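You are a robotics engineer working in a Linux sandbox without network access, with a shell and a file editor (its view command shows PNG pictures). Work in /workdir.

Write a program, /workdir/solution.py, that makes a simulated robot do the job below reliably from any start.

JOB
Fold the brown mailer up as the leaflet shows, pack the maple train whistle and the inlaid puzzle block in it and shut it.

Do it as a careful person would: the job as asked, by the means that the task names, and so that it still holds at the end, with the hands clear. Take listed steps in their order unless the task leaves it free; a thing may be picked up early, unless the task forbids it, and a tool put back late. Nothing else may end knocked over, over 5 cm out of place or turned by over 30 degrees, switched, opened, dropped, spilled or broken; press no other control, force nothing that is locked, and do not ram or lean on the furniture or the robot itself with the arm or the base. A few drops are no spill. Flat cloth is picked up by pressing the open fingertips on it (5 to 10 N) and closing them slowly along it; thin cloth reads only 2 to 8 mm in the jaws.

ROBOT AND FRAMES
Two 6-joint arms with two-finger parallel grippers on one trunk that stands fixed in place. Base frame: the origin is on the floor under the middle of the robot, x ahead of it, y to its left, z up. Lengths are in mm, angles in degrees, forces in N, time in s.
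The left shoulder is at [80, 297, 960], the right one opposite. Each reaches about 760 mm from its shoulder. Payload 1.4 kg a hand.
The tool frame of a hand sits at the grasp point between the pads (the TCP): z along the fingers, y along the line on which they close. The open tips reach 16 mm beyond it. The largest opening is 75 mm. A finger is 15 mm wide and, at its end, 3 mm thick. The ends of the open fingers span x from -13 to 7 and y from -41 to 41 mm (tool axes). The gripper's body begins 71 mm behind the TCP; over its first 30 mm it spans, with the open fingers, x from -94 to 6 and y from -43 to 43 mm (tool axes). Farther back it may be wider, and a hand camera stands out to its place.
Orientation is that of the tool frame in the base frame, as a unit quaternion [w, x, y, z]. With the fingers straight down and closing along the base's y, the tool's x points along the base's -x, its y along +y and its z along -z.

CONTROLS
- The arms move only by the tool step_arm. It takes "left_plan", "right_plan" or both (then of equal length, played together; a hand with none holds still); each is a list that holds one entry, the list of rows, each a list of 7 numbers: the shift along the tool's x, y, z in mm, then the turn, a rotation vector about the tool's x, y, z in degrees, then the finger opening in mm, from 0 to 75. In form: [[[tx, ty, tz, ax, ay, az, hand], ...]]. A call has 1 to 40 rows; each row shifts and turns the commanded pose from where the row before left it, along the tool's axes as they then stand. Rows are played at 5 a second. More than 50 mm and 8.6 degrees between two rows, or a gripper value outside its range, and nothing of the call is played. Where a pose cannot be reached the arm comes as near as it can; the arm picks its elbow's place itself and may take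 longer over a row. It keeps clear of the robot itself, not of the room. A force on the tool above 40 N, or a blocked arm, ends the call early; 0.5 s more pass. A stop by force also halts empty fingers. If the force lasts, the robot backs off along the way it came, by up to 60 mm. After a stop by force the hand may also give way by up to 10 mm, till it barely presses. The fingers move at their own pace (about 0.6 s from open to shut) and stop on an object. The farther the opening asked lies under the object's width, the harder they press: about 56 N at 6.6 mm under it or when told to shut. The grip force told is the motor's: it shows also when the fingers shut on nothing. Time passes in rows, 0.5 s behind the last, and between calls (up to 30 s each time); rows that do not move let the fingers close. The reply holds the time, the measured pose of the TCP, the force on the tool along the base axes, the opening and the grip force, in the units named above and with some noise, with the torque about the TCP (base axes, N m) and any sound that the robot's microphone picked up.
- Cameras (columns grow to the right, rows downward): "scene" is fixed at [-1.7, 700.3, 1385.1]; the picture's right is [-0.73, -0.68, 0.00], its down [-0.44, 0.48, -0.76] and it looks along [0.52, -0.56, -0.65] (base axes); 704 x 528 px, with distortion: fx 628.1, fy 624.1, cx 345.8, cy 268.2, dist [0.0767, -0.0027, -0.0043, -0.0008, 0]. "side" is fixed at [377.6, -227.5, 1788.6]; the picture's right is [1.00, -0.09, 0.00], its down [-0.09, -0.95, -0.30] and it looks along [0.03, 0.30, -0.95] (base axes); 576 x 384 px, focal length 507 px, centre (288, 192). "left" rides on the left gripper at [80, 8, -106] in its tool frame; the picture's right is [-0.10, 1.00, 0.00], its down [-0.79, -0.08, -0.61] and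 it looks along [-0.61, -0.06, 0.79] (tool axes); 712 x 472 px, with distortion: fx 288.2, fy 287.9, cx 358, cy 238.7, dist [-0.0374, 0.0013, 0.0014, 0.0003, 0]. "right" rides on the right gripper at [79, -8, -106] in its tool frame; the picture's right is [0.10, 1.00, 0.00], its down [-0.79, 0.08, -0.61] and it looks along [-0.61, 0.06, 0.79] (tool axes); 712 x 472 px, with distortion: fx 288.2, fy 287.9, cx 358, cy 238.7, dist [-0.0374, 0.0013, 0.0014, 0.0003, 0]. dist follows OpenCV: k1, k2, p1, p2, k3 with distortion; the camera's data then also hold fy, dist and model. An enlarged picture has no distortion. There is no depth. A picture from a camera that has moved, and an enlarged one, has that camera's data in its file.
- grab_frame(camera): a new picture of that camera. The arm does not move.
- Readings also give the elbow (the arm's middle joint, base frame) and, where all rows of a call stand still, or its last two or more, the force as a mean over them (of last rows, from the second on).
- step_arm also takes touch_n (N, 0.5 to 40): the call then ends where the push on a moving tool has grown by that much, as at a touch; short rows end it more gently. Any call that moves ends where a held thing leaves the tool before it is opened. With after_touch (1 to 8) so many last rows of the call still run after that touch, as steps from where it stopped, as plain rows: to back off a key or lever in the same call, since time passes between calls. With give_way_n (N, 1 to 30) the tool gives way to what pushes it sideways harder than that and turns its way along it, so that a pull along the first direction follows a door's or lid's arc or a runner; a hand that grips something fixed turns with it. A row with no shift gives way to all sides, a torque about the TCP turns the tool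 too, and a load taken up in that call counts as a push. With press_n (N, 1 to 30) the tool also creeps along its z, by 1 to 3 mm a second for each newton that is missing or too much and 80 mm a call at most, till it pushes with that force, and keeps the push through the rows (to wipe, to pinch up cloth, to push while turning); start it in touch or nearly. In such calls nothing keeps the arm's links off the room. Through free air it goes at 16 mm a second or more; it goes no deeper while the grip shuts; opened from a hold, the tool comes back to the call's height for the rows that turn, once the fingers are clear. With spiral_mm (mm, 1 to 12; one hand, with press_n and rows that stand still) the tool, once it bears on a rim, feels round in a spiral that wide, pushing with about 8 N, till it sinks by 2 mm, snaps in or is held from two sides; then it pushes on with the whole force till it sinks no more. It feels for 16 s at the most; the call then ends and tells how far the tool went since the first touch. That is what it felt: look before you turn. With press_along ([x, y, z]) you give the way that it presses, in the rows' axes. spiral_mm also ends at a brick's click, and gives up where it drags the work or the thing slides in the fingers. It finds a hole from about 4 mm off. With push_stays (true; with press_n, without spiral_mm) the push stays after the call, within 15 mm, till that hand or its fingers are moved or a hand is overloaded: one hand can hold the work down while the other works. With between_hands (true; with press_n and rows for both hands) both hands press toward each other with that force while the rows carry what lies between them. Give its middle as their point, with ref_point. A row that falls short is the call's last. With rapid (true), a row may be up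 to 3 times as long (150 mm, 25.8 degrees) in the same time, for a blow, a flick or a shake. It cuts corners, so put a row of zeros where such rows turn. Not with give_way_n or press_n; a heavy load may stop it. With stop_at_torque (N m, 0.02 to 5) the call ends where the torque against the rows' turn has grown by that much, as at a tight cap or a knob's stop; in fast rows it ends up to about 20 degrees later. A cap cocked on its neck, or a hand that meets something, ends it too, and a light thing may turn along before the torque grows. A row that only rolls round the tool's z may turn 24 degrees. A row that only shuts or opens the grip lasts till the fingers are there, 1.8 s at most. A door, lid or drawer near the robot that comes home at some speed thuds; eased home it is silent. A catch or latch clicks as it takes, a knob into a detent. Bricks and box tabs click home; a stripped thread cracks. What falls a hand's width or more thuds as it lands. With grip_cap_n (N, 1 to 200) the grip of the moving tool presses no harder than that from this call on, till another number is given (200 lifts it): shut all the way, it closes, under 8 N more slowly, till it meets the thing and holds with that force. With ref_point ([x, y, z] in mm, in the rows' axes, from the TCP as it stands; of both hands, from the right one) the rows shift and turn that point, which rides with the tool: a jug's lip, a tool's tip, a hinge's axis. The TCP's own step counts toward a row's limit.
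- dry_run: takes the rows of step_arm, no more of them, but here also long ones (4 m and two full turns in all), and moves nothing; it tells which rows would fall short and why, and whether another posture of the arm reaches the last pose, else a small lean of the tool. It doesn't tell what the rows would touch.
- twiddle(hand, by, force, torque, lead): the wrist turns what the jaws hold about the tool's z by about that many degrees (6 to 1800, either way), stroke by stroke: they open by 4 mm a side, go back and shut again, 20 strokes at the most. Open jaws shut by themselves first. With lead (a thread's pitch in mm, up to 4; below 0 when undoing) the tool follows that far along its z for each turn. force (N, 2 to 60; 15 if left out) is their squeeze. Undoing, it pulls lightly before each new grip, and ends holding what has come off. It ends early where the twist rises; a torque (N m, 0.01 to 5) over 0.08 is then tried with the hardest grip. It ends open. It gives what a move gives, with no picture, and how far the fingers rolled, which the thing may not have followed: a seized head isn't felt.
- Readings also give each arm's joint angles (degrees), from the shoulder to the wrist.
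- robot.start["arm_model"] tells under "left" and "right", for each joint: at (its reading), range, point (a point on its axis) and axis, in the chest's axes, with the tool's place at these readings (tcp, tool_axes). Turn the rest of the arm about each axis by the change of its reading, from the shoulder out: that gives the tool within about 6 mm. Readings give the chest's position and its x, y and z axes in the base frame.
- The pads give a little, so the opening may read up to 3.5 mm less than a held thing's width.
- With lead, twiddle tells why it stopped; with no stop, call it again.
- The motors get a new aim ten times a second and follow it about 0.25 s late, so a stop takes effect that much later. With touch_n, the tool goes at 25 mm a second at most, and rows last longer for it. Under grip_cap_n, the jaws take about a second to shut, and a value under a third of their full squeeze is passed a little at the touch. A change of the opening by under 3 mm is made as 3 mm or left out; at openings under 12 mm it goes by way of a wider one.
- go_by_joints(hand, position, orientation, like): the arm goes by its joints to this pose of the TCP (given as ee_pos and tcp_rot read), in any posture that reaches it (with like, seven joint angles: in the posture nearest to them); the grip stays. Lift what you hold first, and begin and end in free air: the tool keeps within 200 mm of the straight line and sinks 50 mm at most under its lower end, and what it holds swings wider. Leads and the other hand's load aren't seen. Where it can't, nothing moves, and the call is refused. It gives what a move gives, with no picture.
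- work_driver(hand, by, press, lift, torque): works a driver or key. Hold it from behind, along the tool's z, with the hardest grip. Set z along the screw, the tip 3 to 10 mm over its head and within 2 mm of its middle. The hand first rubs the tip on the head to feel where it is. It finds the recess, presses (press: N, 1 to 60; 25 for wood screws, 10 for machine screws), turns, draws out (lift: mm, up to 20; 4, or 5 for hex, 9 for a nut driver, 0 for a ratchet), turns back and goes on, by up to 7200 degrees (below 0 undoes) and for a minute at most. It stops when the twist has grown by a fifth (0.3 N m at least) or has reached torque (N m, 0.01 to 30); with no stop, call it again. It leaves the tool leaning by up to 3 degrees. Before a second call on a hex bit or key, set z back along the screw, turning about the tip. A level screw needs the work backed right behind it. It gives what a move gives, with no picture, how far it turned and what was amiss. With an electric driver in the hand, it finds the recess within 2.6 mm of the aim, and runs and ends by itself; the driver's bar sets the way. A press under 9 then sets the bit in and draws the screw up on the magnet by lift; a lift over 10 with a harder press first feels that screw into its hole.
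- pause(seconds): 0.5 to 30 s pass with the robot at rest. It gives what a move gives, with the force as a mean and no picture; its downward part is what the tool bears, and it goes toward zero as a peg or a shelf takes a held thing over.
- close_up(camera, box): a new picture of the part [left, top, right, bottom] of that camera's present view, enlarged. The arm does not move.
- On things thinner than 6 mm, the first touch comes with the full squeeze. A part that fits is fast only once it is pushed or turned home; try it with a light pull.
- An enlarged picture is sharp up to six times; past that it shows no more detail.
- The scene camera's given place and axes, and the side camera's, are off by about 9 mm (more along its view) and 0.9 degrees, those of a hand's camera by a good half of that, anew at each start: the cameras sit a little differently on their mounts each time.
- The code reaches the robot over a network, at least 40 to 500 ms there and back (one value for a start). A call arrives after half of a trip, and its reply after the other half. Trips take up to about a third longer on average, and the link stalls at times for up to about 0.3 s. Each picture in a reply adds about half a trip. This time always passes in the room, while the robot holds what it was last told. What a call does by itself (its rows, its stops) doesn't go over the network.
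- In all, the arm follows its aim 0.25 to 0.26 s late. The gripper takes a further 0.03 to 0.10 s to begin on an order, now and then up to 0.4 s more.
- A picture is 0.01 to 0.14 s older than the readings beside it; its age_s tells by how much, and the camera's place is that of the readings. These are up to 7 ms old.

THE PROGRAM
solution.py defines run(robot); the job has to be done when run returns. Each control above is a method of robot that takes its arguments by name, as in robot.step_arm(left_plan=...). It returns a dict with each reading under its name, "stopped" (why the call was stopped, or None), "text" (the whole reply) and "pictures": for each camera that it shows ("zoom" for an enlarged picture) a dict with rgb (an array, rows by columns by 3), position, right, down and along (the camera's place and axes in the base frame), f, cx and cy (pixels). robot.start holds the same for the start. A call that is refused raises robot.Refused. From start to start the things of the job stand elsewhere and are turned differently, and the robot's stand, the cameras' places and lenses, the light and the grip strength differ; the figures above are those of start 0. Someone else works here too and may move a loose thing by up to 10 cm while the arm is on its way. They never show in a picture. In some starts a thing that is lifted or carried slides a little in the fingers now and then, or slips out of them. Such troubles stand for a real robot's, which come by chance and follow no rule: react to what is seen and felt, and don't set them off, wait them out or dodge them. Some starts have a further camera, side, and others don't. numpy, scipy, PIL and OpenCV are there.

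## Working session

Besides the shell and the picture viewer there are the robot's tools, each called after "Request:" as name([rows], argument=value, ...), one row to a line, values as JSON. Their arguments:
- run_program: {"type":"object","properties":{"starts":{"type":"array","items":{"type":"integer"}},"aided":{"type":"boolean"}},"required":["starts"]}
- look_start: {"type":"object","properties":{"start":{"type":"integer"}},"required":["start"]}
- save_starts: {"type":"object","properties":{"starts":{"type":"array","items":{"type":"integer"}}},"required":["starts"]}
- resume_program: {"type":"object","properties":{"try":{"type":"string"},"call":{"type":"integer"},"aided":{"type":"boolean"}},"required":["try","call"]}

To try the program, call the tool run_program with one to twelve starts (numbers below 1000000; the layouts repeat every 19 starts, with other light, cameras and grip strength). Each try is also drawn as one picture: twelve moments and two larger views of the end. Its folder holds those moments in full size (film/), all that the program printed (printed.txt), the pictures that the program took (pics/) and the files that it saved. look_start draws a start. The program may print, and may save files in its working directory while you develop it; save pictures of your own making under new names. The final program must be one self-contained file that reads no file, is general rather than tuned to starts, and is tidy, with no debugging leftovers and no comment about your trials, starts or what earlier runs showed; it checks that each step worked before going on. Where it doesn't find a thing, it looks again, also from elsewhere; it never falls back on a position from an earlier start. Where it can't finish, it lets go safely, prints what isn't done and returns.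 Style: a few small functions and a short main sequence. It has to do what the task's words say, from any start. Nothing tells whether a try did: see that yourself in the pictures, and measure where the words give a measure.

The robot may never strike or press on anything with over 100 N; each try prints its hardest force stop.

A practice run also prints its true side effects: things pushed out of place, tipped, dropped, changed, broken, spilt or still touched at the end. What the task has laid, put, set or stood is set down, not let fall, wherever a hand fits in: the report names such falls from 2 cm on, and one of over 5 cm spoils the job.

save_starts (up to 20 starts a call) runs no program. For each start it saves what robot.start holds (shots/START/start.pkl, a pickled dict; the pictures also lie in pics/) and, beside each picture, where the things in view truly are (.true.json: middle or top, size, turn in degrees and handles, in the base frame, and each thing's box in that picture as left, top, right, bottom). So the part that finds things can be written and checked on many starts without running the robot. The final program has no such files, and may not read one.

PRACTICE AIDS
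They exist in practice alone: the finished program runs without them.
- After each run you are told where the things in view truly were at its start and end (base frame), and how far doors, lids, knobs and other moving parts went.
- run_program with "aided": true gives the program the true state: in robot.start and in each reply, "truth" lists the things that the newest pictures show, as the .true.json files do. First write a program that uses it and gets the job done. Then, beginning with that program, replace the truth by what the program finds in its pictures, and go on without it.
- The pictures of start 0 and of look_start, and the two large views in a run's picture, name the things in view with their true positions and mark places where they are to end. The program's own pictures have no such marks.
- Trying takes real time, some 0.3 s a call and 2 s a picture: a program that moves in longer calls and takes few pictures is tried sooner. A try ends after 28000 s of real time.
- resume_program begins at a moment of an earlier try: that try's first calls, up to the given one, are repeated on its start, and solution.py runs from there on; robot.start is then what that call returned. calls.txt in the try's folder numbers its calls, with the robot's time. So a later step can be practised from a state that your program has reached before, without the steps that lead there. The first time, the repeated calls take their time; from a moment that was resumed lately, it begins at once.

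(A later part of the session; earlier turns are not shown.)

```bash
cd /workdir; ls; wc -l src/*.py; cat src/a_geometry.py src/b_arm.py
```

```text
dev
my
pics
runs
shots
solution.py
src
src_ctx6
start0
   96 src/a_geometry.py
   74 src/b_arm.py
  104 src/c_mailer.py
  202 src/d_vision.py
  161 src/e_rig.py
  322 src/f_moves.py
  128 src/g_walls.py
  190 src/h_sides.py
   58 src/i_pack.py
  140 src/j_lid.py
   14 src/m_main.py
 1489 total
"""Fold a roll-end mailer (FEFCO 0427), pack a whistle and a puzzle block in it and shut it.

Lengths are in mm, angles in degrees, forces in N; a pose is a 4 x 4 matrix. The mailer's own frame
lies on the table under the middle of its floor, x toward the lid and y to the left.
"""
import re
from contextlib import contextmanager, suppress
from dataclasses import dataclass, replace
from functools import cache

import cv2
import numpy as np
from scipy.ndimage import gaussian_filter1d, map_coordinates
from scipy.spatial.distance import cdist
from scipy.spatial.transform import Rotation

X, Y, Z = np.eye(3)
TABLE = 740.0


class Unfinished(Exception):
    """A step that could not be made to work."""


class Astray(Exception):
    """Things are not as a motion was planned for; it is broken off, to be planned anew."""


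# ---------------------------------------------------------------- geometry

def vec(*values):
    return np.array(values, float)


def unit(v):
    return v / np.linalg.norm(v, axis=-1, keepdims=True)


def dot(a, b):
    return (a * b).sum(-1)


def turn(axis, angle):
    return Rotation.from_rotvec(np.multiply.outer(angle, axis), degrees=True).as_matrix()


def pose(position=(0, 0, 0), rotation=np.eye(3)):
    matrix = np.zeros(np.broadcast_shapes(np.shape(position)[:-1], rotation.shape[:-2]) + (4, 4))
    matrix[..., :3, :3], matrix[..., :3, 3], matrix[..., 3, 3] = rotation, position, 1
    return matrix


def inverse(matrix):
    return pose(-matrix[:3, :3].T @ matrix[:3, 3], matrix[:3, :3].T)


def apply(matrix, points):
    shift = matrix[..., :3, 3] if np.ndim(points) == 1 else matrix[..., None, :3, 3]
    return np.asarray(points, float) @ matrix[..., :3, :3].swapaxes(-1, -2) + shift


def on_table(place):
    """The pose for a place on the table: x, y and heading."""
    return pose((*place[:2], TABLE), turn(Z, place[2]))


def from_twist(twist):
    return pose(twist[:3], turn(twist[3:], 1))


def to_twist(matrix):
    return np.r_[matrix[:3, 3], Rotation.from_matrix(matrix[:3, :3]).as_rotvec(degrees=True)]


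def axes_from(z, x):
    y = unit(np.cross(z, x))
    return np.stack([np.cross(y, unit(z)), y, unit(z)], -1)


def aim(heading, pitch, roll=0):
    """Tool axes with the fingers toward a heading, pitched below level; unrolled, they close sideways."""
    return turn(Z, heading) @ turn(Y, pitch - 90) @ np.diag([-1.0, 1, -1]) @ turn(Z, roll)


def cos_sin(angle):
    return np.cos(np.radians(angle)), np.sin(np.radians(angle))


def between(a, b, angle):
    """The direction at an angle from one direction toward another, square to it."""
    cos, sin = cos_sin(np.expand_dims(angle, -1))
    return cos * a + sin * b


def wrapped(angle, period=360):
    return (angle + period / 2) % period - period / 2
# ---------------------------------------------------------------- arm kinematics

LEFT, RIGHT = 1, -1
HAND = {LEFT: "left", RIGHT: "right"}
UPPER_ARM, FOREARM, ELBOW_BEND, WRIST_LINK = 264.0, 252.2, 13.77, 74.0
WRIST = vec(-44, 0, -166.3)                      # the wrist's centre in the tool frame
JOINT_LOW, JOINT_HIGH = vec(-147, -87, 30, -87, 3, -117), vec(172, 117, 174, 87, 177, 117)
STIFFNESS = vec(80, 80, 80, 12, 12, 12)          # N m / rad
FRICTION_LAG = vec(0.17, 0.58, 0.2, 0.15, 0.3, 0.3)
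DROOP = vec(0, -0.6, 0, 0, 0, 0)                 # what the commands must make up for the arm's weight
SAG = vec(0, 0.14, 0, 0.3, 0.7, 0.5) / 100       # hidden bend for each mm of the gripper's lever
FINGERTIP = vec(5, 0, 15.5)


def shoulder(side):
    return vec(60, 300 * side, 960)


def linkage(side, joints):
    """A point on each joint's axis, these axes, and the tool's pose, for one set of angles or many."""
    swing, upper, elbow, pitch, yaw, roll = np.moveaxis(joints, -1, 0)
    forward, hand = between(X, Y, -side * swing), upper + elbow + pitch
    across = np.cross(Z, forward)
    root = shoulder(side) + 20 * forward
    middle = root + UPPER_ARM * between(Z, forward, upper)
    bend = middle + FOREARM * between(Z, forward, upper + elbow - ELBOW_BEND)
    wrist = bend + WRIST_LINK * between(Z, forward, hand)
    fingers = between(between(Z, forward, hand), across, side * (yaw - 90))
    tool = axes_from(fingers, between(Z, forward, hand + 90)) @ turn(Z, -side * roll)
    points = np.broadcast_arrays(shoulder(side), root, middle, bend, wrist, wrist)
    axes = np.broadcast_arrays(-side * Z, across, across, across, side * between(Z, forward, hand - 90), -side * fingers)
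    return np.stack(points, -2), np.stack(axes, -2), pose(wrist - tool @ WRIST, tool)


def solve_joints(side, tool):
    """Joint angles for a tool pose; out of reach, the elbow's angle comes out below its limit."""
    wrist = apply(tool, WRIST) - shoulder(side)
    heading = np.degrees(np.arctan2(wrist[..., 1], wrist[..., 0]))
    forward, thumb, fingers = between(X, Y, heading), tool[..., :3, 0], tool[..., :3, 2]
    hand = (np.degrees(np.arctan2(dot(fingers, forward), fingers[..., 2])) + 45) % 360 - 45
    rise, run = cos_sin(hand)
    out, up = dot(wrist, forward) - 20 - WRIST_LINK * run, wrist[..., 2] - WRIST_LINK * rise
    stretch = (out ** 2 + up ** 2 - UPPER_ARM ** 2 - FOREARM ** 2) / (2 * UPPER_ARM * FOREARM)
    elbow = np.arccos(np.clip(stretch, -1, 1))
    upper = np.degrees(np.arctan2(out, up) - np.arctan2(FOREARM * np.sin(elbow), UPPER_ARM + FOREARM * np.cos(elbow)))
    elbow = np.degrees(elbow) + ELBOW_BEND
    yaw = np.degrees(np.arcsin(np.clip(dot(fingers, np.cross(Z, forward)), -1, 1)))
    unrolled = between(Z, forward, hand + 90)
    roll = np.degrees(np.arctan2(dot(np.cross(unrolled, thumb), fingers), dot(unrolled, thumb)))
    return np.stack([-side * heading, upper, elbow, hand - upper - elbow, 90 + side * yaw, -side * roll], -1)


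def joint_torques(side, joints, force, point):
    """Torques (N mm) with which the joints exert a force at a point given in the tool frame."""
    points, axes, tool = linkage(side, joints)
    return np.cross(axes, apply(tool, point)[..., None, :] - points) @ force


def sag(side, joints):
    return SAG * joint_torques(side, joints, -Z, (-40, 0, -100))


def true_pose(side, joints, errors):
    """Where the tool is at these readings; errors are six joint offsets and a shift."""
    return pose(errors[6:9]) @ linkage(side, joints + errors[:6] + sag(side, joints))[2]


def readings_for(side, tool, errors):
    joints = solve_joints(side, pose(-errors[6:9]) @ tool) - errors[:6]
    return joints - sag(side, joints)


def joint_margin(joints):
    return np.minimum(joints - JOINT_LOW, JOINT_HIGH - joints).min(-1)
```

```bash
cd /workdir; cat src/c_mailer.py src/d_vision.py
```

```text
# ---------------------------------------------------------------- the mailer's shape

BOARD = 3.0


@dataclass
class Panel:
    parent: str
    hinge: np.ndarray      # a point on the crease, in the flat blank
    axis: np.ndarray
    corners: np.ndarray    # convex outline in the flat blank, counter-clockwise


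def make_panels():
    def panel(parent, hinge, axis, corners):
        hull = cv2.convexHull(np.float32(corners))[:, 0]
        return Panel(parent, vec(*hinge, BOARD / 2), axis, hull.astype(float))

    def mirrored(corners, sx, sy):
        return [(sx * x, sy * y) for x, y in corners]

    def wide(corners):
        return corners + mirrored(corners, 1, -1)

    def long(corners, side):
        return mirrored(corners, 1, side) + mirrored(corners, -1, side)

    ear = [(62, 95), (116, 95), (114, 125.5), (100, 150.3), (66, 150.3), (62, 147)]
    wing = [(121.5, 88), (227, 88), (209.5, 137.5), (170.5, 137.5), (154, 129.5), (141, 121), (132, 113),
            (126, 105), (122.3, 96)]
    panels = {
        "floor": panel("", (0, 0), X, wide([(59, 98.2), (-59, 98.2)])),
        "front": panel("floor", (-59, 0), Y, wide([(-59, 95.7), (-118.3, 95.7)])),
        "back": panel("floor", (59, 0), -Y, wide([(59, 95.7), (118.5, 95.7)])),
        "lid": panel("back", (118.3, 0), -Y, wide([(118.5, 88), (233.7, 88)])),
        "tuck": panel("lid", (233.7, 0), -Y, wide([(233.7, 82.7), (264, 82.7), (276, 80), (284, 71), (286.5, 60)])),
    }
    for side, name in HAND.items():
        for part, parent, crease, corners in (
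                ("outer", "floor", 98.2, long([(60.6, 98.2), (60.6, 157.5)], side)),
                ("rim", f"{name} outer", 157.3, long([(56.6, 157.5), (56.6, 164)], side)),
                ("inner", f"{name} rim", 164, long([(56.3, 164), (53.6, 222)], side)),
                ("front ear", "front", 95, mirrored(ear, -1, side)),
                ("back ear", "back", 95, mirrored(ear, 1, side)),
                ("wing", "lid", 87.7, mirrored(wing, 1, side))):
            panels[f"{name} {part}"] = panel(parent, (0, side * crease), side * X, corners)
    return panels


PANELS = make_panels()
HINGES = list(PANELS)[1:]


def panel_pose(name, angles):
    """The pose that takes a panel from the flat blank to where it is when the creases are at these angles."""
    if name == "floor":
        return np.eye(4)
    panel = PANELS[name]
    fold = turn(panel.axis, angles[name])
    return panel_pose(panel.parent, angles) @ pose(panel.hinge - fold @ panel.hinge, fold)


def panel_poses(place, angles):
    return {name: place @ panel_pose(name, angles) for name in PANELS}


def carried_by(name):
    """The hinges between a panel and the floor."""
    return [] if name == "floor" else [name] + carried_by(PANELS[name].parent)


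def edge_normals(corners):
    edges = np.roll(corners, -1, 0) - corners
    return unit(np.column_stack([edges[:, 1], -edges[:, 0]]))


NORMALS = {name: edge_normals(panel.corners) for name, panel in PANELS.items()}


def outside_by(name, points):
    """How far points of the flat blank's plane lie outside a panel (below zero: inside)."""
    return (points[..., :2] @ NORMALS[name].T - (PANELS[name].corners * NORMALS[name]).sum(1)).max(-1)


def outline_samples(spacing=4.0):
    """Points along all panels' borders: (panel, point, outward normal, the crease it lies on or '')."""
    samples = []
    for name, panel in PANELS.items():
        for start, end, normal in zip(panel.corners, np.roll(panel.corners, -1, 0), NORMALS[name]):
            count = max(1, int(np.linalg.norm(end - start) / spacing))
            for point in start + np.outer((np.arange(count) + 0.5) / count, end - start):
                joined = [other for other in PANELS if outside_by(other, point + normal) < 0.3 and other != name]
                crease = max(joined + [name], key=list(PANELS).index) if joined else ""
                if name.endswith("inner") and abs(point[1]) > 221 and 19 < abs(point[0]) < 43:
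                    point = point + 3 * normal
                if not (name == "front" and point[0] < -118 and abs(point[1]) < 12):
                    samples.append((name, (*point, 0), (*normal, 0), crease))
    for x in np.r_[-41:-20:spacing, 21:42:spacing]:
        for y, inward in ((89.7, 1), (94.6, -1), (-89.7, -1), (-94.6, 1)):
            samples.append(("floor", (x, y, 0), (0, inward, 0), ""))
    return [np.array(column) for column in zip(*samples)]


SAMPLE_PANEL, SAMPLE_POINT, SAMPLE_NORMAL, SAMPLE_CREASE = outline_samples()
# ---------------------------------------------------------------- pictures

class Picture:
    """A camera's picture, with the arm's readings if the camera rides on a hand."""

    def __init__(self, camera, data, arm=None):
        self.camera, self.data, self.side = camera, data, arm and arm.side
        self.nominal = pose(data["position"], axes_from(vec(*data["along"]), vec(*data["right"])))
        if arm:
            self.joints, self.mount = arm.joints, inverse(arm.reading) @ self.nominal
        self.rgb = cv2.GaussianBlur(data["rgb"].astype(np.float32), (0, 0), 0.6)
        red, green, blue = self.rgb.transpose(2, 0, 1)
        self.tan = red - blue + 0.15 * green
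        dark = (self.rgb.max(2) < 95) & (red - blue < 0.22 * red + 6)
        solid = cv2.morphologyEx(np.uint8(dark), cv2.MORPH_OPEN, np.ones((9, 9)))
        self.blocked = cv2.dilate(solid, np.ones((9, 9)))

    def place(self, errors):
        if self.side:
            return true_pose(self.side, self.joints, errors) @ self.mount @ from_twist(errors[9:])
        return self.nominal @ from_twist(errors)

    def pixels(self, local):
        """Pixels of points given in the camera's frame."""
        depth = np.maximum(local[..., 2], 1e-3)
        x, y = local[..., 0] / depth, local[..., 1] / depth
        k1, k2, p1, p2, k3 = self.data.get("dist", np.zeros(5))
        r2 = np.minimum(x * x + y * y, 4)
        gain = 1 + r2 * (k1 + r2 * (k2 + r2 * k3))
        x, y = x * gain + 2 * p1 * x * y + p2 * (r2 + 2 * x * x), y * gain + p1 * (r2 + 2 * y * y) + 2 * p2 * x * y
        return np.stack([self.data["cx"] + self.data["f"] * x,
                         self.data["cy"] + self.data.get("fy", self.data["f"]) * y], -1)

    def holds(self, pixels, border=4):
        return ((pixels > border) & (pixels < vec(*self.tan.shape[::-1]) - 1 - border)).all(-1)


def sample(image, pixels, order=1):
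    return map_coordinates(image, [pixels[..., 1], pixels[..., 0]], order=order, mode="nearest")


@dataclass
class Outline:
    """The border points of the mailer that a camera should see."""
    index: np.ndarray
    points: np.ndarray
    pixels: np.ndarray
    normals: np.ndarray


def visible_outline(picture, camera, poses, angles):
    eye = camera[:3, 3]
    points, outward = np.zeros((2, len(SAMPLE_PANEL), 3))
    along, seen = np.zeros_like(points), np.zeros(len(points), bool)
    folded = np.isin(SAMPLE_CREASE, [name for name in HINGES if angles[name] > 40])
    for name, panel in poses.items():
        mine = SAMPLE_PANEL == name
        local = apply(inverse(panel), eye)
        inner_face = local[2] > BOARD / 2
        points[mine] = apply(panel, SAMPLE_POINT[mine] + Z * BOARD * inner_face)
        outward[mine] = SAMPLE_NORMAL[mine] @ panel[:3, :3].T
        along[mine] = np.cross(panel[:3, 2], outward[mine])
        facing = abs(unit(local - SAMPLE_POINT[mine])[:, 2]) > 0.12
        seen[mine] = facing & ((SAMPLE_CREASE[mine] == "") | (folded[mine] & ~inner_face))
    for name, panel in poses.items():
        local, start = apply(inverse(panel), eye), apply(inverse(panel), points)
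        share = (BOARD / 2 - start[:, 2]) / (local[2] - start[:, 2] + 1e-9)
        hit = start + share[:, None] * (local - start)
        seen &= (SAMPLE_PANEL == name) | (share < 0) | (share > 1) | (outside_by(name, hit) > 0.5)
    back = inverse(camera)
    pixels = picture.pixels(apply(back, points))
    seen &= picture.holds(pixels) & (apply(back, points)[:, 2] > 30)
    index = np.flatnonzero(seen)
    index = index[sample(picture.blocked, pixels[index], 0) == 0]
    points, pixels = points[index], pixels[index]
    tangents = picture.pixels(apply(back, points + along[index])) - pixels
    normals = unit(tangents[:, ::-1] * (1, -1))
    normals *= np.sign(((picture.pixels(apply(back, points + outward[index])) - pixels) * normals).sum(1))[:, None]
    return Outline(index, points, pixels, normals)


def edge_offsets(picture, outline, reach):
    """For each outline point, how far along its normal the board's face ends, and whether it clearly does."""
    steps = np.arange(-reach - 3, reach + 3.1, 0.5)
    line = outline.pixels[:, None] + steps[:, None] * outline.normals[:, None]
    profile = sample(picture.tan, line)
    drop = -2 * gaussian_filter1d(profile, 1.5 if reach < 10 else 3, axis=1, order=1)
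    drop = np.maximum(drop, -0.5 * drop * (reach < 10))
    drop *= (sample(picture.blocked, line, 0) == 0) & picture.holds(line, 1) & (abs(steps) <= reach)
    best = np.clip((drop * np.exp(-0.5 * (steps / reach) ** 2)).argmax(1), 1, len(steps) - 2)
    before, peak, after = (drop[np.arange(len(best)), best + k] for k in (-1, 0, 1))
    offsets = steps[best] + 0.25 * np.clip((before - after) / (before - 2 * peak + after - 1e-9), -1, 1)
    return offsets, peak > 4


# ---------------------------------------------------------------- what is known from the pictures

ARM_DOUBT = vec(0.5, 0.8, 0.8, 3, 1.3, 2.5, 15, 8, 5, 3.5, 3.5, 5, 0.4, 0.4, 0.4)
FIXED_CAMERA_DOUBT = vec(6, 6, 12, 0.6, 0.6, 0.6)
SHAKE = vec(0.8, 0.8, 0.8, 0.15, 0.15, 0.15)     # what the arm's model leaves unexplained in one picture


class Belief:
    """A Gaussian estimate of the arms' and cameras' errors, the mailer's place and its crease angles."""

    def __init__(self):
        doubts = {"left": ARM_DOUBT, "right": ARM_DOUBT, "scene": FIXED_CAMERA_DOUBT, "side": FIXED_CAMERA_DOUBT,
                  "shake": SHAKE, "place": vec(15, 15, 2), **{name: vec(0.05) for name in HINGES}}
        ends = np.cumsum([len(doubt) for doubt in doubts.values()])
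        self.slots = {name: np.arange(end - len(doubts[name]), end) for name, end in zip(doubts, ends)}
        self.mean = np.zeros(ends[-1])
        self.covariance = np.diag(np.concatenate(list(doubts.values())) ** 2)

    def __getitem__(self, name):
        values = self.mean[self.slots[name]]
        return values if len(values) > 1 else values[0]

    def doubt(self, name):
        return np.sqrt(np.diag(self.covariance)[self.slots[name]])

    def reset(self, name, value, doubt):
        slots = self.slots[name]
        self.mean[slots] = value
        self.covariance[slots, :] = self.covariance[:, slots] = 0
        self.covariance[slots, slots] = np.square(doubt)

    def loosen(self, name, doubt):
        self.covariance[self.slots[name], self.slots[name]] += np.square(doubt)

    def expect(self, angles=(), doubt=15):
        """Take note of what a motion should have done; it may also have shifted the mailer."""
        self.loosen("place", (4, 4, 2))
        for name, angle in dict(angles).items():
            self.reset(name, angle, doubt)

    @contextmanager
    def supposing(self, changes):
        known = self.mean.copy()
        for name, value in changes.items():
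            self.mean[self.slots[name]] = value
        yield
        self.mean = known

    @property
    def place(self):
        return on_table(self["place"])

    @property
    def angles(self):
        return {name: self[name] for name in HINGES}

    def camera(self, picture):
        return picture.place(self[picture.camera]) @ from_twist(self["shake"])

    def outline(self, picture):
        return visible_outline(picture, self.camera(picture), panel_poses(self.place, self.angles), self.angles)

    def slopes(self, picture, outline):
        """How far each outline point moves along its normal for a unit change of each unknown."""
        camera, errors = self.camera(picture), self[picture.camera]
        local = apply(inverse(camera), outline.points)
        by_local = np.stack([((picture.pixels(local + 0.01 * axis) - outline.pixels) * outline.normals).sum(1) / 0.01
                             for axis in (X, Y, Z)], 1)
        by_world = by_local @ camera[:3, :3].T

        def by_turning(axis, centre):
            return np.radians((np.cross(axis, outline.points - centre) * by_world).sum(1))

        slopes = np.zeros((len(local), len(self.mean)))
        by_camera = -np.hstack([by_local, np.radians(np.cross(local, by_local))])
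        back = inverse(picture.place(errors))
        twists = [to_twist(back @ picture.place(errors + 0.01 * change)) / 0.01 for change in np.eye(len(errors))]
        slopes[:, self.slots[picture.camera]] = by_camera @ np.transpose(twists)
        slopes[:, self.slots["shake"]] = by_camera
        slopes[:, self.slots["place"]] = np.column_stack([by_world[:, :2], by_turning(Z, self.place[:3, 3])])
        for name, panel in panel_poses(self.place, self.angles).items():
            if name != "floor":
                moved = np.isin(SAMPLE_PANEL[outline.index], [other for other in PANELS if name in carried_by(other)])
                slopes[:, self.slots[name][0]] = moved * by_turning(panel[:3, :3] @ PANELS[name].axis,
                                                                    apply(panel, PANELS[name].hinge))
        return slopes

    def refine(self, picture):
        """Fit the outline to a picture's edges; gives the outline and which of its points found their edge."""
        self.reset("shake", 0, SHAKE)
        prior, information = self.mean.copy(), np.linalg.inv(self.covariance)
        for reach in (40, 26, 16, 10, 6, 4, 3, 3):
            outline = self.outline(picture)
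            slopes = self.slopes(picture, outline)
            offsets, clear = edge_offsets(picture, outline, reach)
            spread = np.sqrt((slopes @ self.covariance * slopes).sum(1))
            if len(spread) and reach > 3 * np.percentile(spread, 95) + 6:
                continue
            change = np.zeros_like(prior)
            for scale in np.maximum(0.5, reach / vec(3, 3, 4, 6, 8, 8)):
                misses = offsets - slopes @ change
                weights = clear / (1 + (misses / scale) ** 2) ** 2 / (3 * scale) ** 2
                total = information + slopes.T @ (slopes * weights[:, None])
                change = np.linalg.solve(total, slopes.T @ (weights * offsets) + information @ (prior - self.mean))
            self.mean += change
        self.covariance = np.linalg.inv(total)
        return outline, clear & (abs(misses) < 1.2)
```

```bash
cd /workdir; cat src/e_rig.py src/f_moves.py
```

```text
# ---------------------------------------------------------------- moving the arms

@dataclass
class Way:
    """A waypoint: the tool's true pose, the opening, and a force for the fingertips to exert there."""
    tool: np.ndarray
    opening: float
    push: tuple = (0, 0, 0)
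    at: tuple = tuple(FINGERTIP)       # where the force acts, in the tool frame

    def shifted(self, shift):
        return replace(self, tool=pose(shift) @ self.tool, push=(0, 0, 0))

    def within(self, frame):
        """This waypoint, given in a frame, in the base frame."""
        return Way(frame @ self.tool, self.opening, frame[:3, :3] @ vec(*self.push))

    def toward(self, other, share):
        twist = to_twist(inverse(self.tool) @ other.tool)
        tool = self.tool @ from_twist(share * twist)
        tip = (1 - share) * apply(self.tool, FINGERTIP) + share * apply(other.tool, FINGERTIP)
        tool[:3, 3] += tip - apply(tool, FINGERTIP)
        return Way(tool, (1 - share) * self.opening + share * other.opening,
                   (1 - share) * vec(*self.push) + share * vec(*other.push), other.at)


def steps_between(start, end, pace, turn_pace):
    twist = to_twist(inverse(start) @ end)
    return int(np.ceil(max(np.linalg.norm(twist[:3]) / pace, np.linalg.norm(twist[3:]) / turn_pace, 1e-3)))


class Arm:
    """One arm: its last readings, the waypoint it is bound for and the command that takes it there."""

    def __init__(self, side, belief, reply):
        self.side, self.name, self.belief = side, HAND[side], belief
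        self.read(reply)
        self.opening = min(self.width, 75.0)
        self.trim = np.zeros(6)
        self.load = np.zeros((0, 4))             # balls that fill what it carries
        self.restart()

    def read(self, reply):
        w, x, y, z = reply[f"{self.name}_tcp_rot"]
        self.reading = pose(reply[f"{self.name}_ee_pos"], Rotation.from_quat([x, y, z, w]).as_matrix())
        self.joints = solve_joints(self.side, self.reading)
        self.width, self.squeeze = reply[f"{self.name}_gripper_width"], reply[f"{self.name}_finger_force"]
        self.force = vec(*reply.get(f"{self.name}_mean force", reply[f"{self.name}_contact_force"]))

    def restart(self):
        """Take the present readings for the command, as the robot does after a stop."""
        self.command, self.goal, self.push = self.joints, self.joints, (0, 0, 0)
        self.heading = np.zeros(6)

    def tool_at(self, joints):
        return true_pose(self.side, joints, self.belief[self.name])

    def joints_for(self, tool):
        return readings_for(self.side, tool, self.belief[self.name])

    @property
    def tool(self):
        return self.tool_at(self.joints)

    @property
    def holds(self):
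        return self.opening == 0 and self.width > 0.8

    @property
    def way(self):
        return Way(self.tool_at(self.goal), self.opening, self.push)

    def command_for(self, way):
        """Joint command for the next waypoint, ahead of it by the friction's lag and the springs' give."""
        joints = np.clip(self.joints_for(way.tool), JOINT_LOW, JOINT_HIGH)
        self.heading = np.clip(self.heading + (joints - self.goal) / 0.25, -1, 1)
        self.goal, self.push, self.opening = joints, way.push, way.opening * (way.opening > 12)
        give = np.degrees(joint_torques(self.side, joints, vec(*way.push), way.at) / 1000 / STIFFNESS)
        return np.clip(joints + give + FRICTION_LAG * self.heading + self.trim, JOINT_LOW, JOINT_HIGH)


class Rig:
    """The robot: both arms, the cameras and what has been learnt from them."""

    def __init__(self, robot):
        self.robot, self.belief = robot, Belief()
        self.arms = {side: Arm(side, self.belief, robot.start) for side in HAND}
        self.left, self.right = self.arms[LEFT], self.arms[RIGHT]
        self.heard, self.items = "", make_items()
        self.far_end = 600.0                     # beyond this x the leaflet may stand
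        self.tray = pose((400, -250, TABLE))

    def call(self, control, **arguments):
        reply = getattr(self.robot, control)(**arguments)
        if "left_ee_pos" in reply:
            self.heard += reply["text"]
            for arm in self.arms.values():
                arm.read(reply)
        return reply

    def picture(self, camera):
        data = self.call("grab_frame", camera=camera)["pictures"][camera]
        return Picture(camera, data, {arm.name: arm for arm in self.arms.values()}.get(camera))

    def look(self, camera):
        return self.belief.refine(self.picture(camera))

    def study(self, pictures):
        pass

    def glance(self, arm):
        pass

    def other(self, arm):
        return self.arms[-arm.side]

    def move(self, paths, pace=35, rest=1, again=2, **options):
        """Play the waypoints of one or both arms together, at so many mm a row; go on after a stop that has passed."""
        rows, legs = {arm: [] for arm in paths}, []
        for leg in range(max(map(len, paths.values()))):
            spans = {arm: (arm.way, path[min(leg, len(path) - 1)]) for arm, path in paths.items()}
            count = max(steps_between(start.tool, end.tool, pace, min(7, pace / 2)) for start, end in spans.values())
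            for step in range(1, count + 1):
                self.add_rows(rows, {arm: start.toward(end, step / count) for arm, (start, end) in spans.items()})
            legs += [leg] * (max(map(len, rows.values())) - len(legs))
        for arm in rows:
            rows[arm] += [[0.0] * 6 + [float(arm.opening)]] * rest
        for first in range(0, len(legs) + rest, 40):
            reply = self.call("step_arm", **{f"{arm.name}_plan": [rows[arm][first:first + 40]] for arm in rows}, **options)
            if reply["stopped"] or "out of reach" in reply["text"]:
                for arm in rows:
                    arm.restart()
                if not again or max(np.linalg.norm(arm.force) for arm in rows) > 20:
                    return False
                row = re.search(r"row (\d+)", reply["text"])
                leg = legs[min(first + (int(row[1]) - 1 if row else 0), len(legs) - 1)]
                left = {arm: path[min(leg, len(path) - 1):] for arm, path in paths.items()}
                return self.move(left, min(pace, 15), rest, again - 1, **options)
        return True

    @staticmethod
    def add_rows(rows, ways):
        spans = {arm: (arm.command, arm.command_for(way)) for arm, way in ways.items()}
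        count = max(steps_between(linkage(arm.side, start)[2], linkage(arm.side, end)[2], 45, 8)
                    for arm, (start, end) in spans.items())
        for arm, (start, end) in spans.items():
            tools = [linkage(arm.side, joints)[2] for joints in np.linspace(start, end, count + 1)]
            rows[arm] += [[*to_twist(inverse(before) @ after).tolist(), float(arm.opening)]
                          for before, after in zip(tools, tools[1:])]
            arm.command = end

    def settle(self, *arms, within=1.2, most=3):
        """Correct the commands, by so many degrees at most, until the fingertips read where they are bound."""
        for _ in range(4):
            off = [arm for arm in arms
                   if np.linalg.norm(apply(arm.tool, FINGERTIP) - apply(arm.way.tool, FINGERTIP)) > within]
            if not off:
                return
            for arm in off:
                arm.trim = np.clip(arm.trim + 0.8 * (arm.goal - arm.joints), -most, most)
            self.move({arm: [arm.way] for arm in off})
# ---------------------------------------------------------------- getting about without knocking anything

PARKED = vec(-45, -15, 110, 70, 90, 0)
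PLATFORM_FRONT, PLATFORM_TOP = 162.0, 872.0
TRAY_HALF = vec(80, 100, 22)
# Balls (x, y, z, radius) that fill a finger, measured from its pad, and the gripper's body.
FINGER_BALLS = np.array([
    (6, 1, 14, 2), (-2, 1, 14, 2), (5, 2, 3, 3), (-12, 2, 3, 3), (4, 3, -10, 4), (-23, 3, -10, 4), (2, 6, -24, 6),
    (-35, 6, -24, 6), (-16, 6, -24, 6), (-1, 10, -40, 9), (-25, 10, -40, 9), (-50, 10, -40, 9), (-4, 14, -59, 12),
    (-30, 14, -59, 12), (-56, 14, -59, 12), (-82, 14, -60, 12)], float)
BODY_BALLS = np.array(
    [(x, y, -81, 13) for x in (-83, -57, -31, -5) for y in (-32, 0, 32)] + [(-44, 0, z, 33) for z in (-110, -145, -180)]
    + [(x, 0, -123, 12) for x in (5, 30, 55)] + [(87, 0, -118, 22)], float)


def touch(point, rotation, opening=0, finger=0, push=(0, 0, 0)):
    """The waypoint that has a fingertip (finger 1 or -1 along the tool's y) or the spot between them at a point."""
    tip = FINGERTIP + np.multiply.outer(finger * (opening / 2 + 1), Y)
    return Way(pose(np.asarray(point, float) - dot(rotation, tip[..., None, :]), rotation), opening, tuple(push))


def arm_balls(arm, joints, opening):
    """Centres and radii of balls that fill the fingers, the gripper's body and the forearm."""
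    finger = FINGER_BALLS + (0, opening / 2, 0, 0)
    gripper = np.vstack([finger, finger * (1, -1, 1, 1), BODY_BALLS, arm.load])
    points, axes, _ = linkage(arm.side, joints)
    _, _, elbow, bend, wrist, _ = np.moveaxis(points, -2, 0)
    motor = wrist + 56 * arm.side * axes[..., 4, :]
    links = np.stack([*np.linspace(elbow, bend, 6), (bend + wrist) / 2, motor, motor + (bend - wrist) * 0.45], -2)
    return np.concatenate([apply(arm.tool_at(joints), gripper[:, :3]), links], -2), np.r_[gripper[:, 3], [42] * 9]


def ease(arm, way):
    """How far inside their limits the joints are at a waypoint (degrees), or the gripper off the platform (mm)."""
    body = apply(way.tool, [(8, 0, 16), (100, 0, -120), (-44, 0, -190)] +
                 [(x, y, -80) for x in (-94, 6) for y in (-64, 64)])
    room = np.maximum(body[..., 0] - PLATFORM_FRONT, body[..., 2] - PLATFORM_TOP).min(-1)
    return np.minimum(joint_margin(arm.joints_for(way.tool)), room)


def easiest(arm, choices, enough=12):
    """Of some lists of waypoints, the first that the arm can take with ease, or else the easiest."""
    return max(choices, key=lambda ways: min(enough, *(ease(arm, way) for way in ways)))


class Room:
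    """What one arm has to keep clear of: the mailer, the table and the tray, the leaflet, the other arm."""

    def __init__(self, rig, arm, place=None, angles=(), touching=()):
        other = rig.other(arm)
        self.arm, self.far_end, self.tray, self.touching = arm, rig.far_end, inverse(rig.tray), touching
        self.other, self.other_radii = arm_balls(other, other.goal, max(other.opening, other.width))
        poses = panel_poses(rig.belief.place if place is None else place, {**rig.belief.angles, **dict(angles)})
        self.panels = {name: inverse(panel) for name, panel in poses.items() if name not in touching}

    def gaps(self, joints, opening):
        """For each of the arm's balls, how far it is from the nearest thing."""
        centres, radii = arm_balls(self.arm, joints, opening)
        x, height = centres[..., 0], centres[..., 2] - TABLE
        gaps = {"table": height, "leaflet": self.far_end + 0.3 * height - x,
                "platform": np.maximum(x - PLATFORM_FRONT, centres[..., 2] - PLATFORM_TOP),
                "tray": np.linalg.norm(np.maximum(abs(apply(self.tray, centres)) - TRAY_HALF, 0), axis=-1),
                "arm": (cdist(centres.reshape(-1, 3), self.other) - self.other_radii).min(1).reshape(x.shape)}
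        for name, back in self.panels.items():
            local = apply(back, centres)
            gaps[name] = np.hypot(np.maximum(outside_by(name, local), 0), local[..., 2] - BOARD / 2) - BOARD / 2
        for name in {"table", "tray"} & set(self.touching):
            gaps[name] = gaps[name] + 99 * (radii < 5)
        self.last = {name: (gap - radii - np.minimum(radii, 12) * 0.6).min(-1) for name, gap in gaps.items()}
        return np.min(list(gaps.values()), 0) - radii, radii

    def gap(self, joints, opening):
        """The least room, with the space between the fingers taken as filled."""
        return np.minimum(self.gaps(joints, opening)[0], self.gaps(joints, 0)[0]).min(-1)

    def spare(self, way):
        """Room to spare at a waypoint beyond what is wise to keep, which is least at the fingertips."""
        gaps, radii = self.gaps(np.clip(self.arm.joints_for(way.tool), JOINT_LOW, JOINT_HIGH), way.opening)
        return np.minimum((gaps - 0.6 * np.minimum(radii, 12)).min(-1), ease(self.arm, way) - 5)


@dataclass
class Stage:
    """A moment of a motion: a stack of waypoints that would do, given in the mailer's frame."""
    options: Way
    angles: dict                  # the creases that have changed by then
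    touching: tuple = ()
    costs: np.ndarray = 0
    families: np.ndarray = 0      # from stage to stage, a plan keeps to one family
    place: np.ndarray = None


@dataclass
class Plan:
    arm: Arm
    ways: list
    picks: list
    spares: list
    cost: float


def plan(rig, arm, stages, limit=np.inf):
    """Pick a waypoint from each stage, so that the hand has room to spare all along and turns little.

    The plan ends early at a stage that would take its cost over the limit."""
    spares, origins, totals, before = [], [], 0, None
    for stage in stages:
        place = rig.belief.place if stage.place is None else stage.place
        spare = Room(rig, arm, place, stage.angles, stage.touching).spare(stage.options.within(place))
        rotations = stage.options.tool[:, :3, :3].reshape(-1, 9)
        arrivals = np.zeros((len(spare), 1))
        if before:
            arrivals = totals + 6 * (3 - rotations @ before[0].T) + 1e6 * np.not_equal.outer(stage.families, before[1])
        sums = arrivals.min(1) + np.exp(np.minimum(-spare / 3, 10)) + stage.costs
        if before and sums.min() > limit:
            break
        totals, before = sums, (rotations, stage.families)
        spares.append(spare)
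        origins.append(arrivals.argmin(1))
    picks = [totals.argmin()]
    for origin in origins[:0:-1]:
        picks.insert(0, origin[picks[0]])
    ways = [replace(stage.options, tool=stage.options.tool[pick]) for stage, pick in zip(stages, picks)]
    return Plan(arm, ways, picks, [spare[pick] for spare, pick in zip(spares, picks)], totals.min())


def grid(*ranges):
    """All combinations of some values, as one flat array for each range."""
    return [values.ravel() for values in np.meshgrid(*ranges, indexing="ij")]


def route(rig, arm, way, wanted=22):
    """Joint angles that lead to a waypoint by the shortest of some detours that keeps clear of everything."""
    room, opening = Room(rig, arm), max(arm.opening, way.opening)
    low, high = JOINT_LOW + 4, JOINT_HIGH - 4

    def stations(joints):
        tool = arm.tool_at(joints)
        away = unit((tool[:3, 3] - apply(rig.belief.place, (60, 0, 0))) * (1, 1, 0))
        return [joints] + [np.clip(arm.joints_for(pose(up * Z + aside) @ tool), low, high) for up in (50, 110, 190, 280)
                           for aside in (0, 70 * away, -60 * tool[:3, 2], -70 * X)]

    nodes = stations(arm.goal) + stations(np.clip(arm.joints_for(way.tool), JOINT_LOW, JOINT_HIGH))
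    first, last = 0, len(nodes) // 2
    ends = [(apply(arm.tool_at(nodes[end]), FINGERTIP), room.gap(nodes[end], opening)) for end in (first, last)]

    @cache
    def lack(a, b):
        joints = np.linspace(nodes[a], nodes[b], 3 + int(abs(nodes[a] - nodes[b]).max() / 2.5))[1:-1]
        tips = apply(arm.tool_at(joints), FINGERTIP)
        needed = np.min([gap - 2 + 0.15 * np.linalg.norm(tips - end, axis=1) for end, gap in ends], 0)
        return (np.minimum(needed, wanted) - room.gap(joints, opening)).max()

    def length(path):
        return sum(np.linalg.norm((nodes[a] - nodes[b]) * (3, 3, 2, 1.5, 1, 0.5)) for a, b in zip(path, path[1:]))

    paths = sorted(((first, a, b, last) for a in range(last) for b in range(last, len(nodes))), key=length)
    for allowed in (0, 6, 14, 30):
        for start, a, b, end in paths:
            if lack(start, a) <= allowed and lack(b, end) <= allowed and lack(a, b) <= allowed:
                return [nodes[a], nodes[b], nodes[end]]
    raise Unfinished(f"the {arm.name} hand finds no free way")


def travel(rig, arm, way):
    """Take a hand through free air to a waypoint, easing in and out of each leg."""
    ways, before, arm.trim = [], arm.goal, DROOP
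    for joints in route(rig, arm, way):
        if abs(joints - before).max() > 0.01:
            tools = arm.tool_at(np.linspace(before, joints, 6))
            count = 4 + sum(steps_between(start, end, 7, 1.1) for start, end in zip(tools, tools[1:])) // 4
            shares = (1 - np.cos(np.linspace(0, np.pi, count + 1)[1:])) / 2
            ways += [Way(tool, way.opening) for tool in arm.tool_at(before + np.outer(shares, joints - before))]
        before = joints
    rig.move({arm: ways or [way]}, pace=45, rest=2)


def park(rig, arm):
    if abs(arm.goal - PARKED).max() > 3:
        travel(rig, arm, Way(arm.tool_at(PARKED), arm.opening))


# ---------------------------------------------------------------- looking

HAND_CAMERA, GAZE = vec(80, 0, -106), unit(vec(-0.25, 0, 1))


def viewpoint(target, distance, rotation):
    return Way(pose(target - dot(rotation, (HAND_CAMERA + np.multiply.outer(distance, GAZE))[..., None, :]), rotation), 75)


def lookout(rig, arm, target, heading, pitch, distance):
    """The waypoint that shows a point of the mailer's frame most nearly from where it is asked."""
    swerve, nod, roll, farther = grid(range(-40, 41, 10), range(-10, 21, 10), range(-60, 61, 30), (-40, 0, 40))
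    ways = viewpoint(target, distance + farther, aim(heading + swerve, pitch + nod, roll))
    costs = (swerve / 25) ** 2 + (nod / 15) ** 2 + (roll / 70) ** 2 + (farther / 50) ** 2
    return plan(rig, arm, [Stage(ways, {}, (), costs)]).ways[0].within(rig.belief.place)


def survey(rig):
    """Look at the mailer with each free hand, from its own side."""
    free, pictures = [arm for arm in rig.arms.values() if not arm.holds], []
    for arm in free:
        park(rig, arm)
    for arm in free:
        travel(rig, arm, lookout(rig, arm, vec(15, 15 * arm.side, 45), -45 * arm.side, 66, 350))
        pictures.append(rig.picture(arm.name))
        park(rig, arm)
    rig.study(pictures)


def approach(rig, found):
    """Take a hand to the start of a plan and look from there; gives the plan's waypoints in the base frame."""
    arm = found.arm
    travel(rig, arm, found.ways[0].within(rig.belief.place))
    rig.glance(arm)
    ways = [way.within(rig.belief.place) for way in found.ways]
    rig.move({arm: ways[:1]})
    rig.settle(arm)
    return ways


def insist(rig, failure, done, step, *arguments, tries=4):
    """Repeat a step until the pictures show that it has worked."""
    for _ in range(tries):
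        if done():
            return
        log(f"--- {step.__name__}", *[getattr(each, "name", each) for each in arguments])
        with suppress(Astray):
            step(rig, *arguments)
        survey(rig)
    if not done():
        raise Unfinished(failure)


def calibrate(rig, arm):
    """Learn an arm's errors from pictures of the flat blank, taken in varied postures."""
    target = apply(rig.belief.place, (20, 50 * arm.side, 0))
    bearing = np.degrees(np.arctan2(*(target - shoulder(arm.side))[1::-1]))
    for swerve, pitch, roll, distance in ((0, 85, 0, 300), (-40, 70, -75, 240), (50, 60, -50, 230),
                                          (0, 60, 0, 220), (-50, 60, 50, 230), (40, 70, 75, 240)):
        ways = [viewpoint(target, distance + farther, aim(bearing + swerve * share, pitch, roll))
                for share in (1, 0.6, 0.3, 0) for farther in (0, 40, 80)]
        ways = [way for way in ways if ease(arm, way) > 3]
        if ways:
            travel(rig, arm, ways[0])
            rig.look(arm.name)


# ---------------------------------------------------------------- pinching panels

def grasps_at(x, y, fingers, flip):
    """Poses in the flat blank's frame with the board between the pads."""
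    x, y, z = np.broadcast_arrays(x, y, np.full(len(flip), BOARD / 2))
    return pose(np.column_stack([x, y, z]), axes_from(fingers, flip[:, None] * np.cross(Z, fingers)))


def grip_plan(rig, arm, name, grasps, goals, costs=0, also=(), places=None, back=40):
    """Pinch a panel in one of some ways and take it through some sets of crease angles, or places."""
    angles, families, touching = rig.belief.angles, np.arange(len(grasps)), (name, *also)
    around = panel_pose(name, angles) @ grasps
    return plan(rig, arm, [Stage(Way(around @ pose(-back * Z), 32), {}, touching, 0, families),
                           Stage(Way(around, 32), {}, touching, costs, families),
                           *(Stage(Way(panel_pose(name, {**angles, **goal}) @ grasps, 0), goal, touching, 0, families, place)
                             for goal, place in zip(goals, places or [None] * len(goals)))])


def pinch(rig, found):
    """Bring the open fingers round a panel's edge and shut them on it; gives the plan's further waypoints."""
    arm, (_, around, held, *rest) = found.arm, approach(rig, found)
    log("pinch", arm.name, np.round(found.spares), round(found.cost, 1))
    rig.move({arm: [around]}, pace=8, rest=2)
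    rig.move({arm: [around.toward(held, share) for share in (0.25, 0.5, 0.75, 1)]}, pace=8, rest=3, grip_cap_n=200)
    rig.st("shut", arm)
    rig.belief.expect()
    if not arm.holds:
        let_go(rig, arm, around)
        raise Astray
    return [held, *rest]


def let_go(rig, arm, way=None):
    """Open the fingers, on the way to a waypoint, and draw them back."""
    way = replace(way or arm.way, opening=32, push=(0, 0, 0))
    rig.move({arm: [replace(arm.way, opening=20, push=(0, 0, 0)), way]}, pace=15)
    back = easiest(arm, [[way.shifted(up * Z - (45 - up) * way.tool[:3, 2])] for up in (0, 20, 40)])
    rig.move({arm: back}, pace=15)
    rig.st("away", arm)


def clamp_plan(rig, arm, places=(None,)):
    """Pinch the lid itself, reaching across its unfolded wing."""
    slant, flip, along = grid(range(0, 56, 5), (1, -1), (170, 185, 200))
    grasps = grasps_at(along, arm.side * 80, -between(arm.side * Y, X, slant), flip)
    return grip_plan(rig, arm, "lid", grasps, [{}] * len(places), ((slant - 30) / 40) ** 2, (f"{arm.name} wing",), places, 85)


def drag(rig, target):
    """Slide the mailer by its lid to a place, or as far toward it as a hand gets."""
    stops = np.linspace(rig.belief["place"], target, 6)
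    places = [on_table(stop) for stop in stops]
    found = min((clamp_plan(rig, arm, places) for arm in rig.arms.values()), key=lambda each: each.cost)
    pinch(rig, found)
    rig.move({found.arm: list(map(Way.within, found.ways[2:], places))}, pace=12, rest=3)
    rig.belief.reset("place", target, (8, 8, 4))
    rig.st("dragged", found.arm)
    let_go(rig, found.arm)


def clear_of_tray(rig, x, y, heading):
    """A place for the mailer, moved as far to the left as keeps its low panels off the tray."""
    poses = panel_poses(on_table((x, 0, heading)), rig.belief.angles)
    points = np.vstack([apply(panel, SAMPLE_POINT[SAMPLE_PANEL == name]) for name, panel in poses.items()])
    while np.linalg.norm(np.maximum(abs(apply(inverse(rig.tray), points + y * Y)) - TRAY_HALF, 0), axis=1).min() < 30:
        y += 5
    return vec(x, y, heading)


def move_to(rig, x, y, heading):
    target = clear_of_tray(rig, x, y, heading)
    insist(rig, "the mailer does not move to where it can be worked on",
           lambda: (abs(rig.belief["place"] - target) < (14, 18, 6)).all(), drag, target)
```

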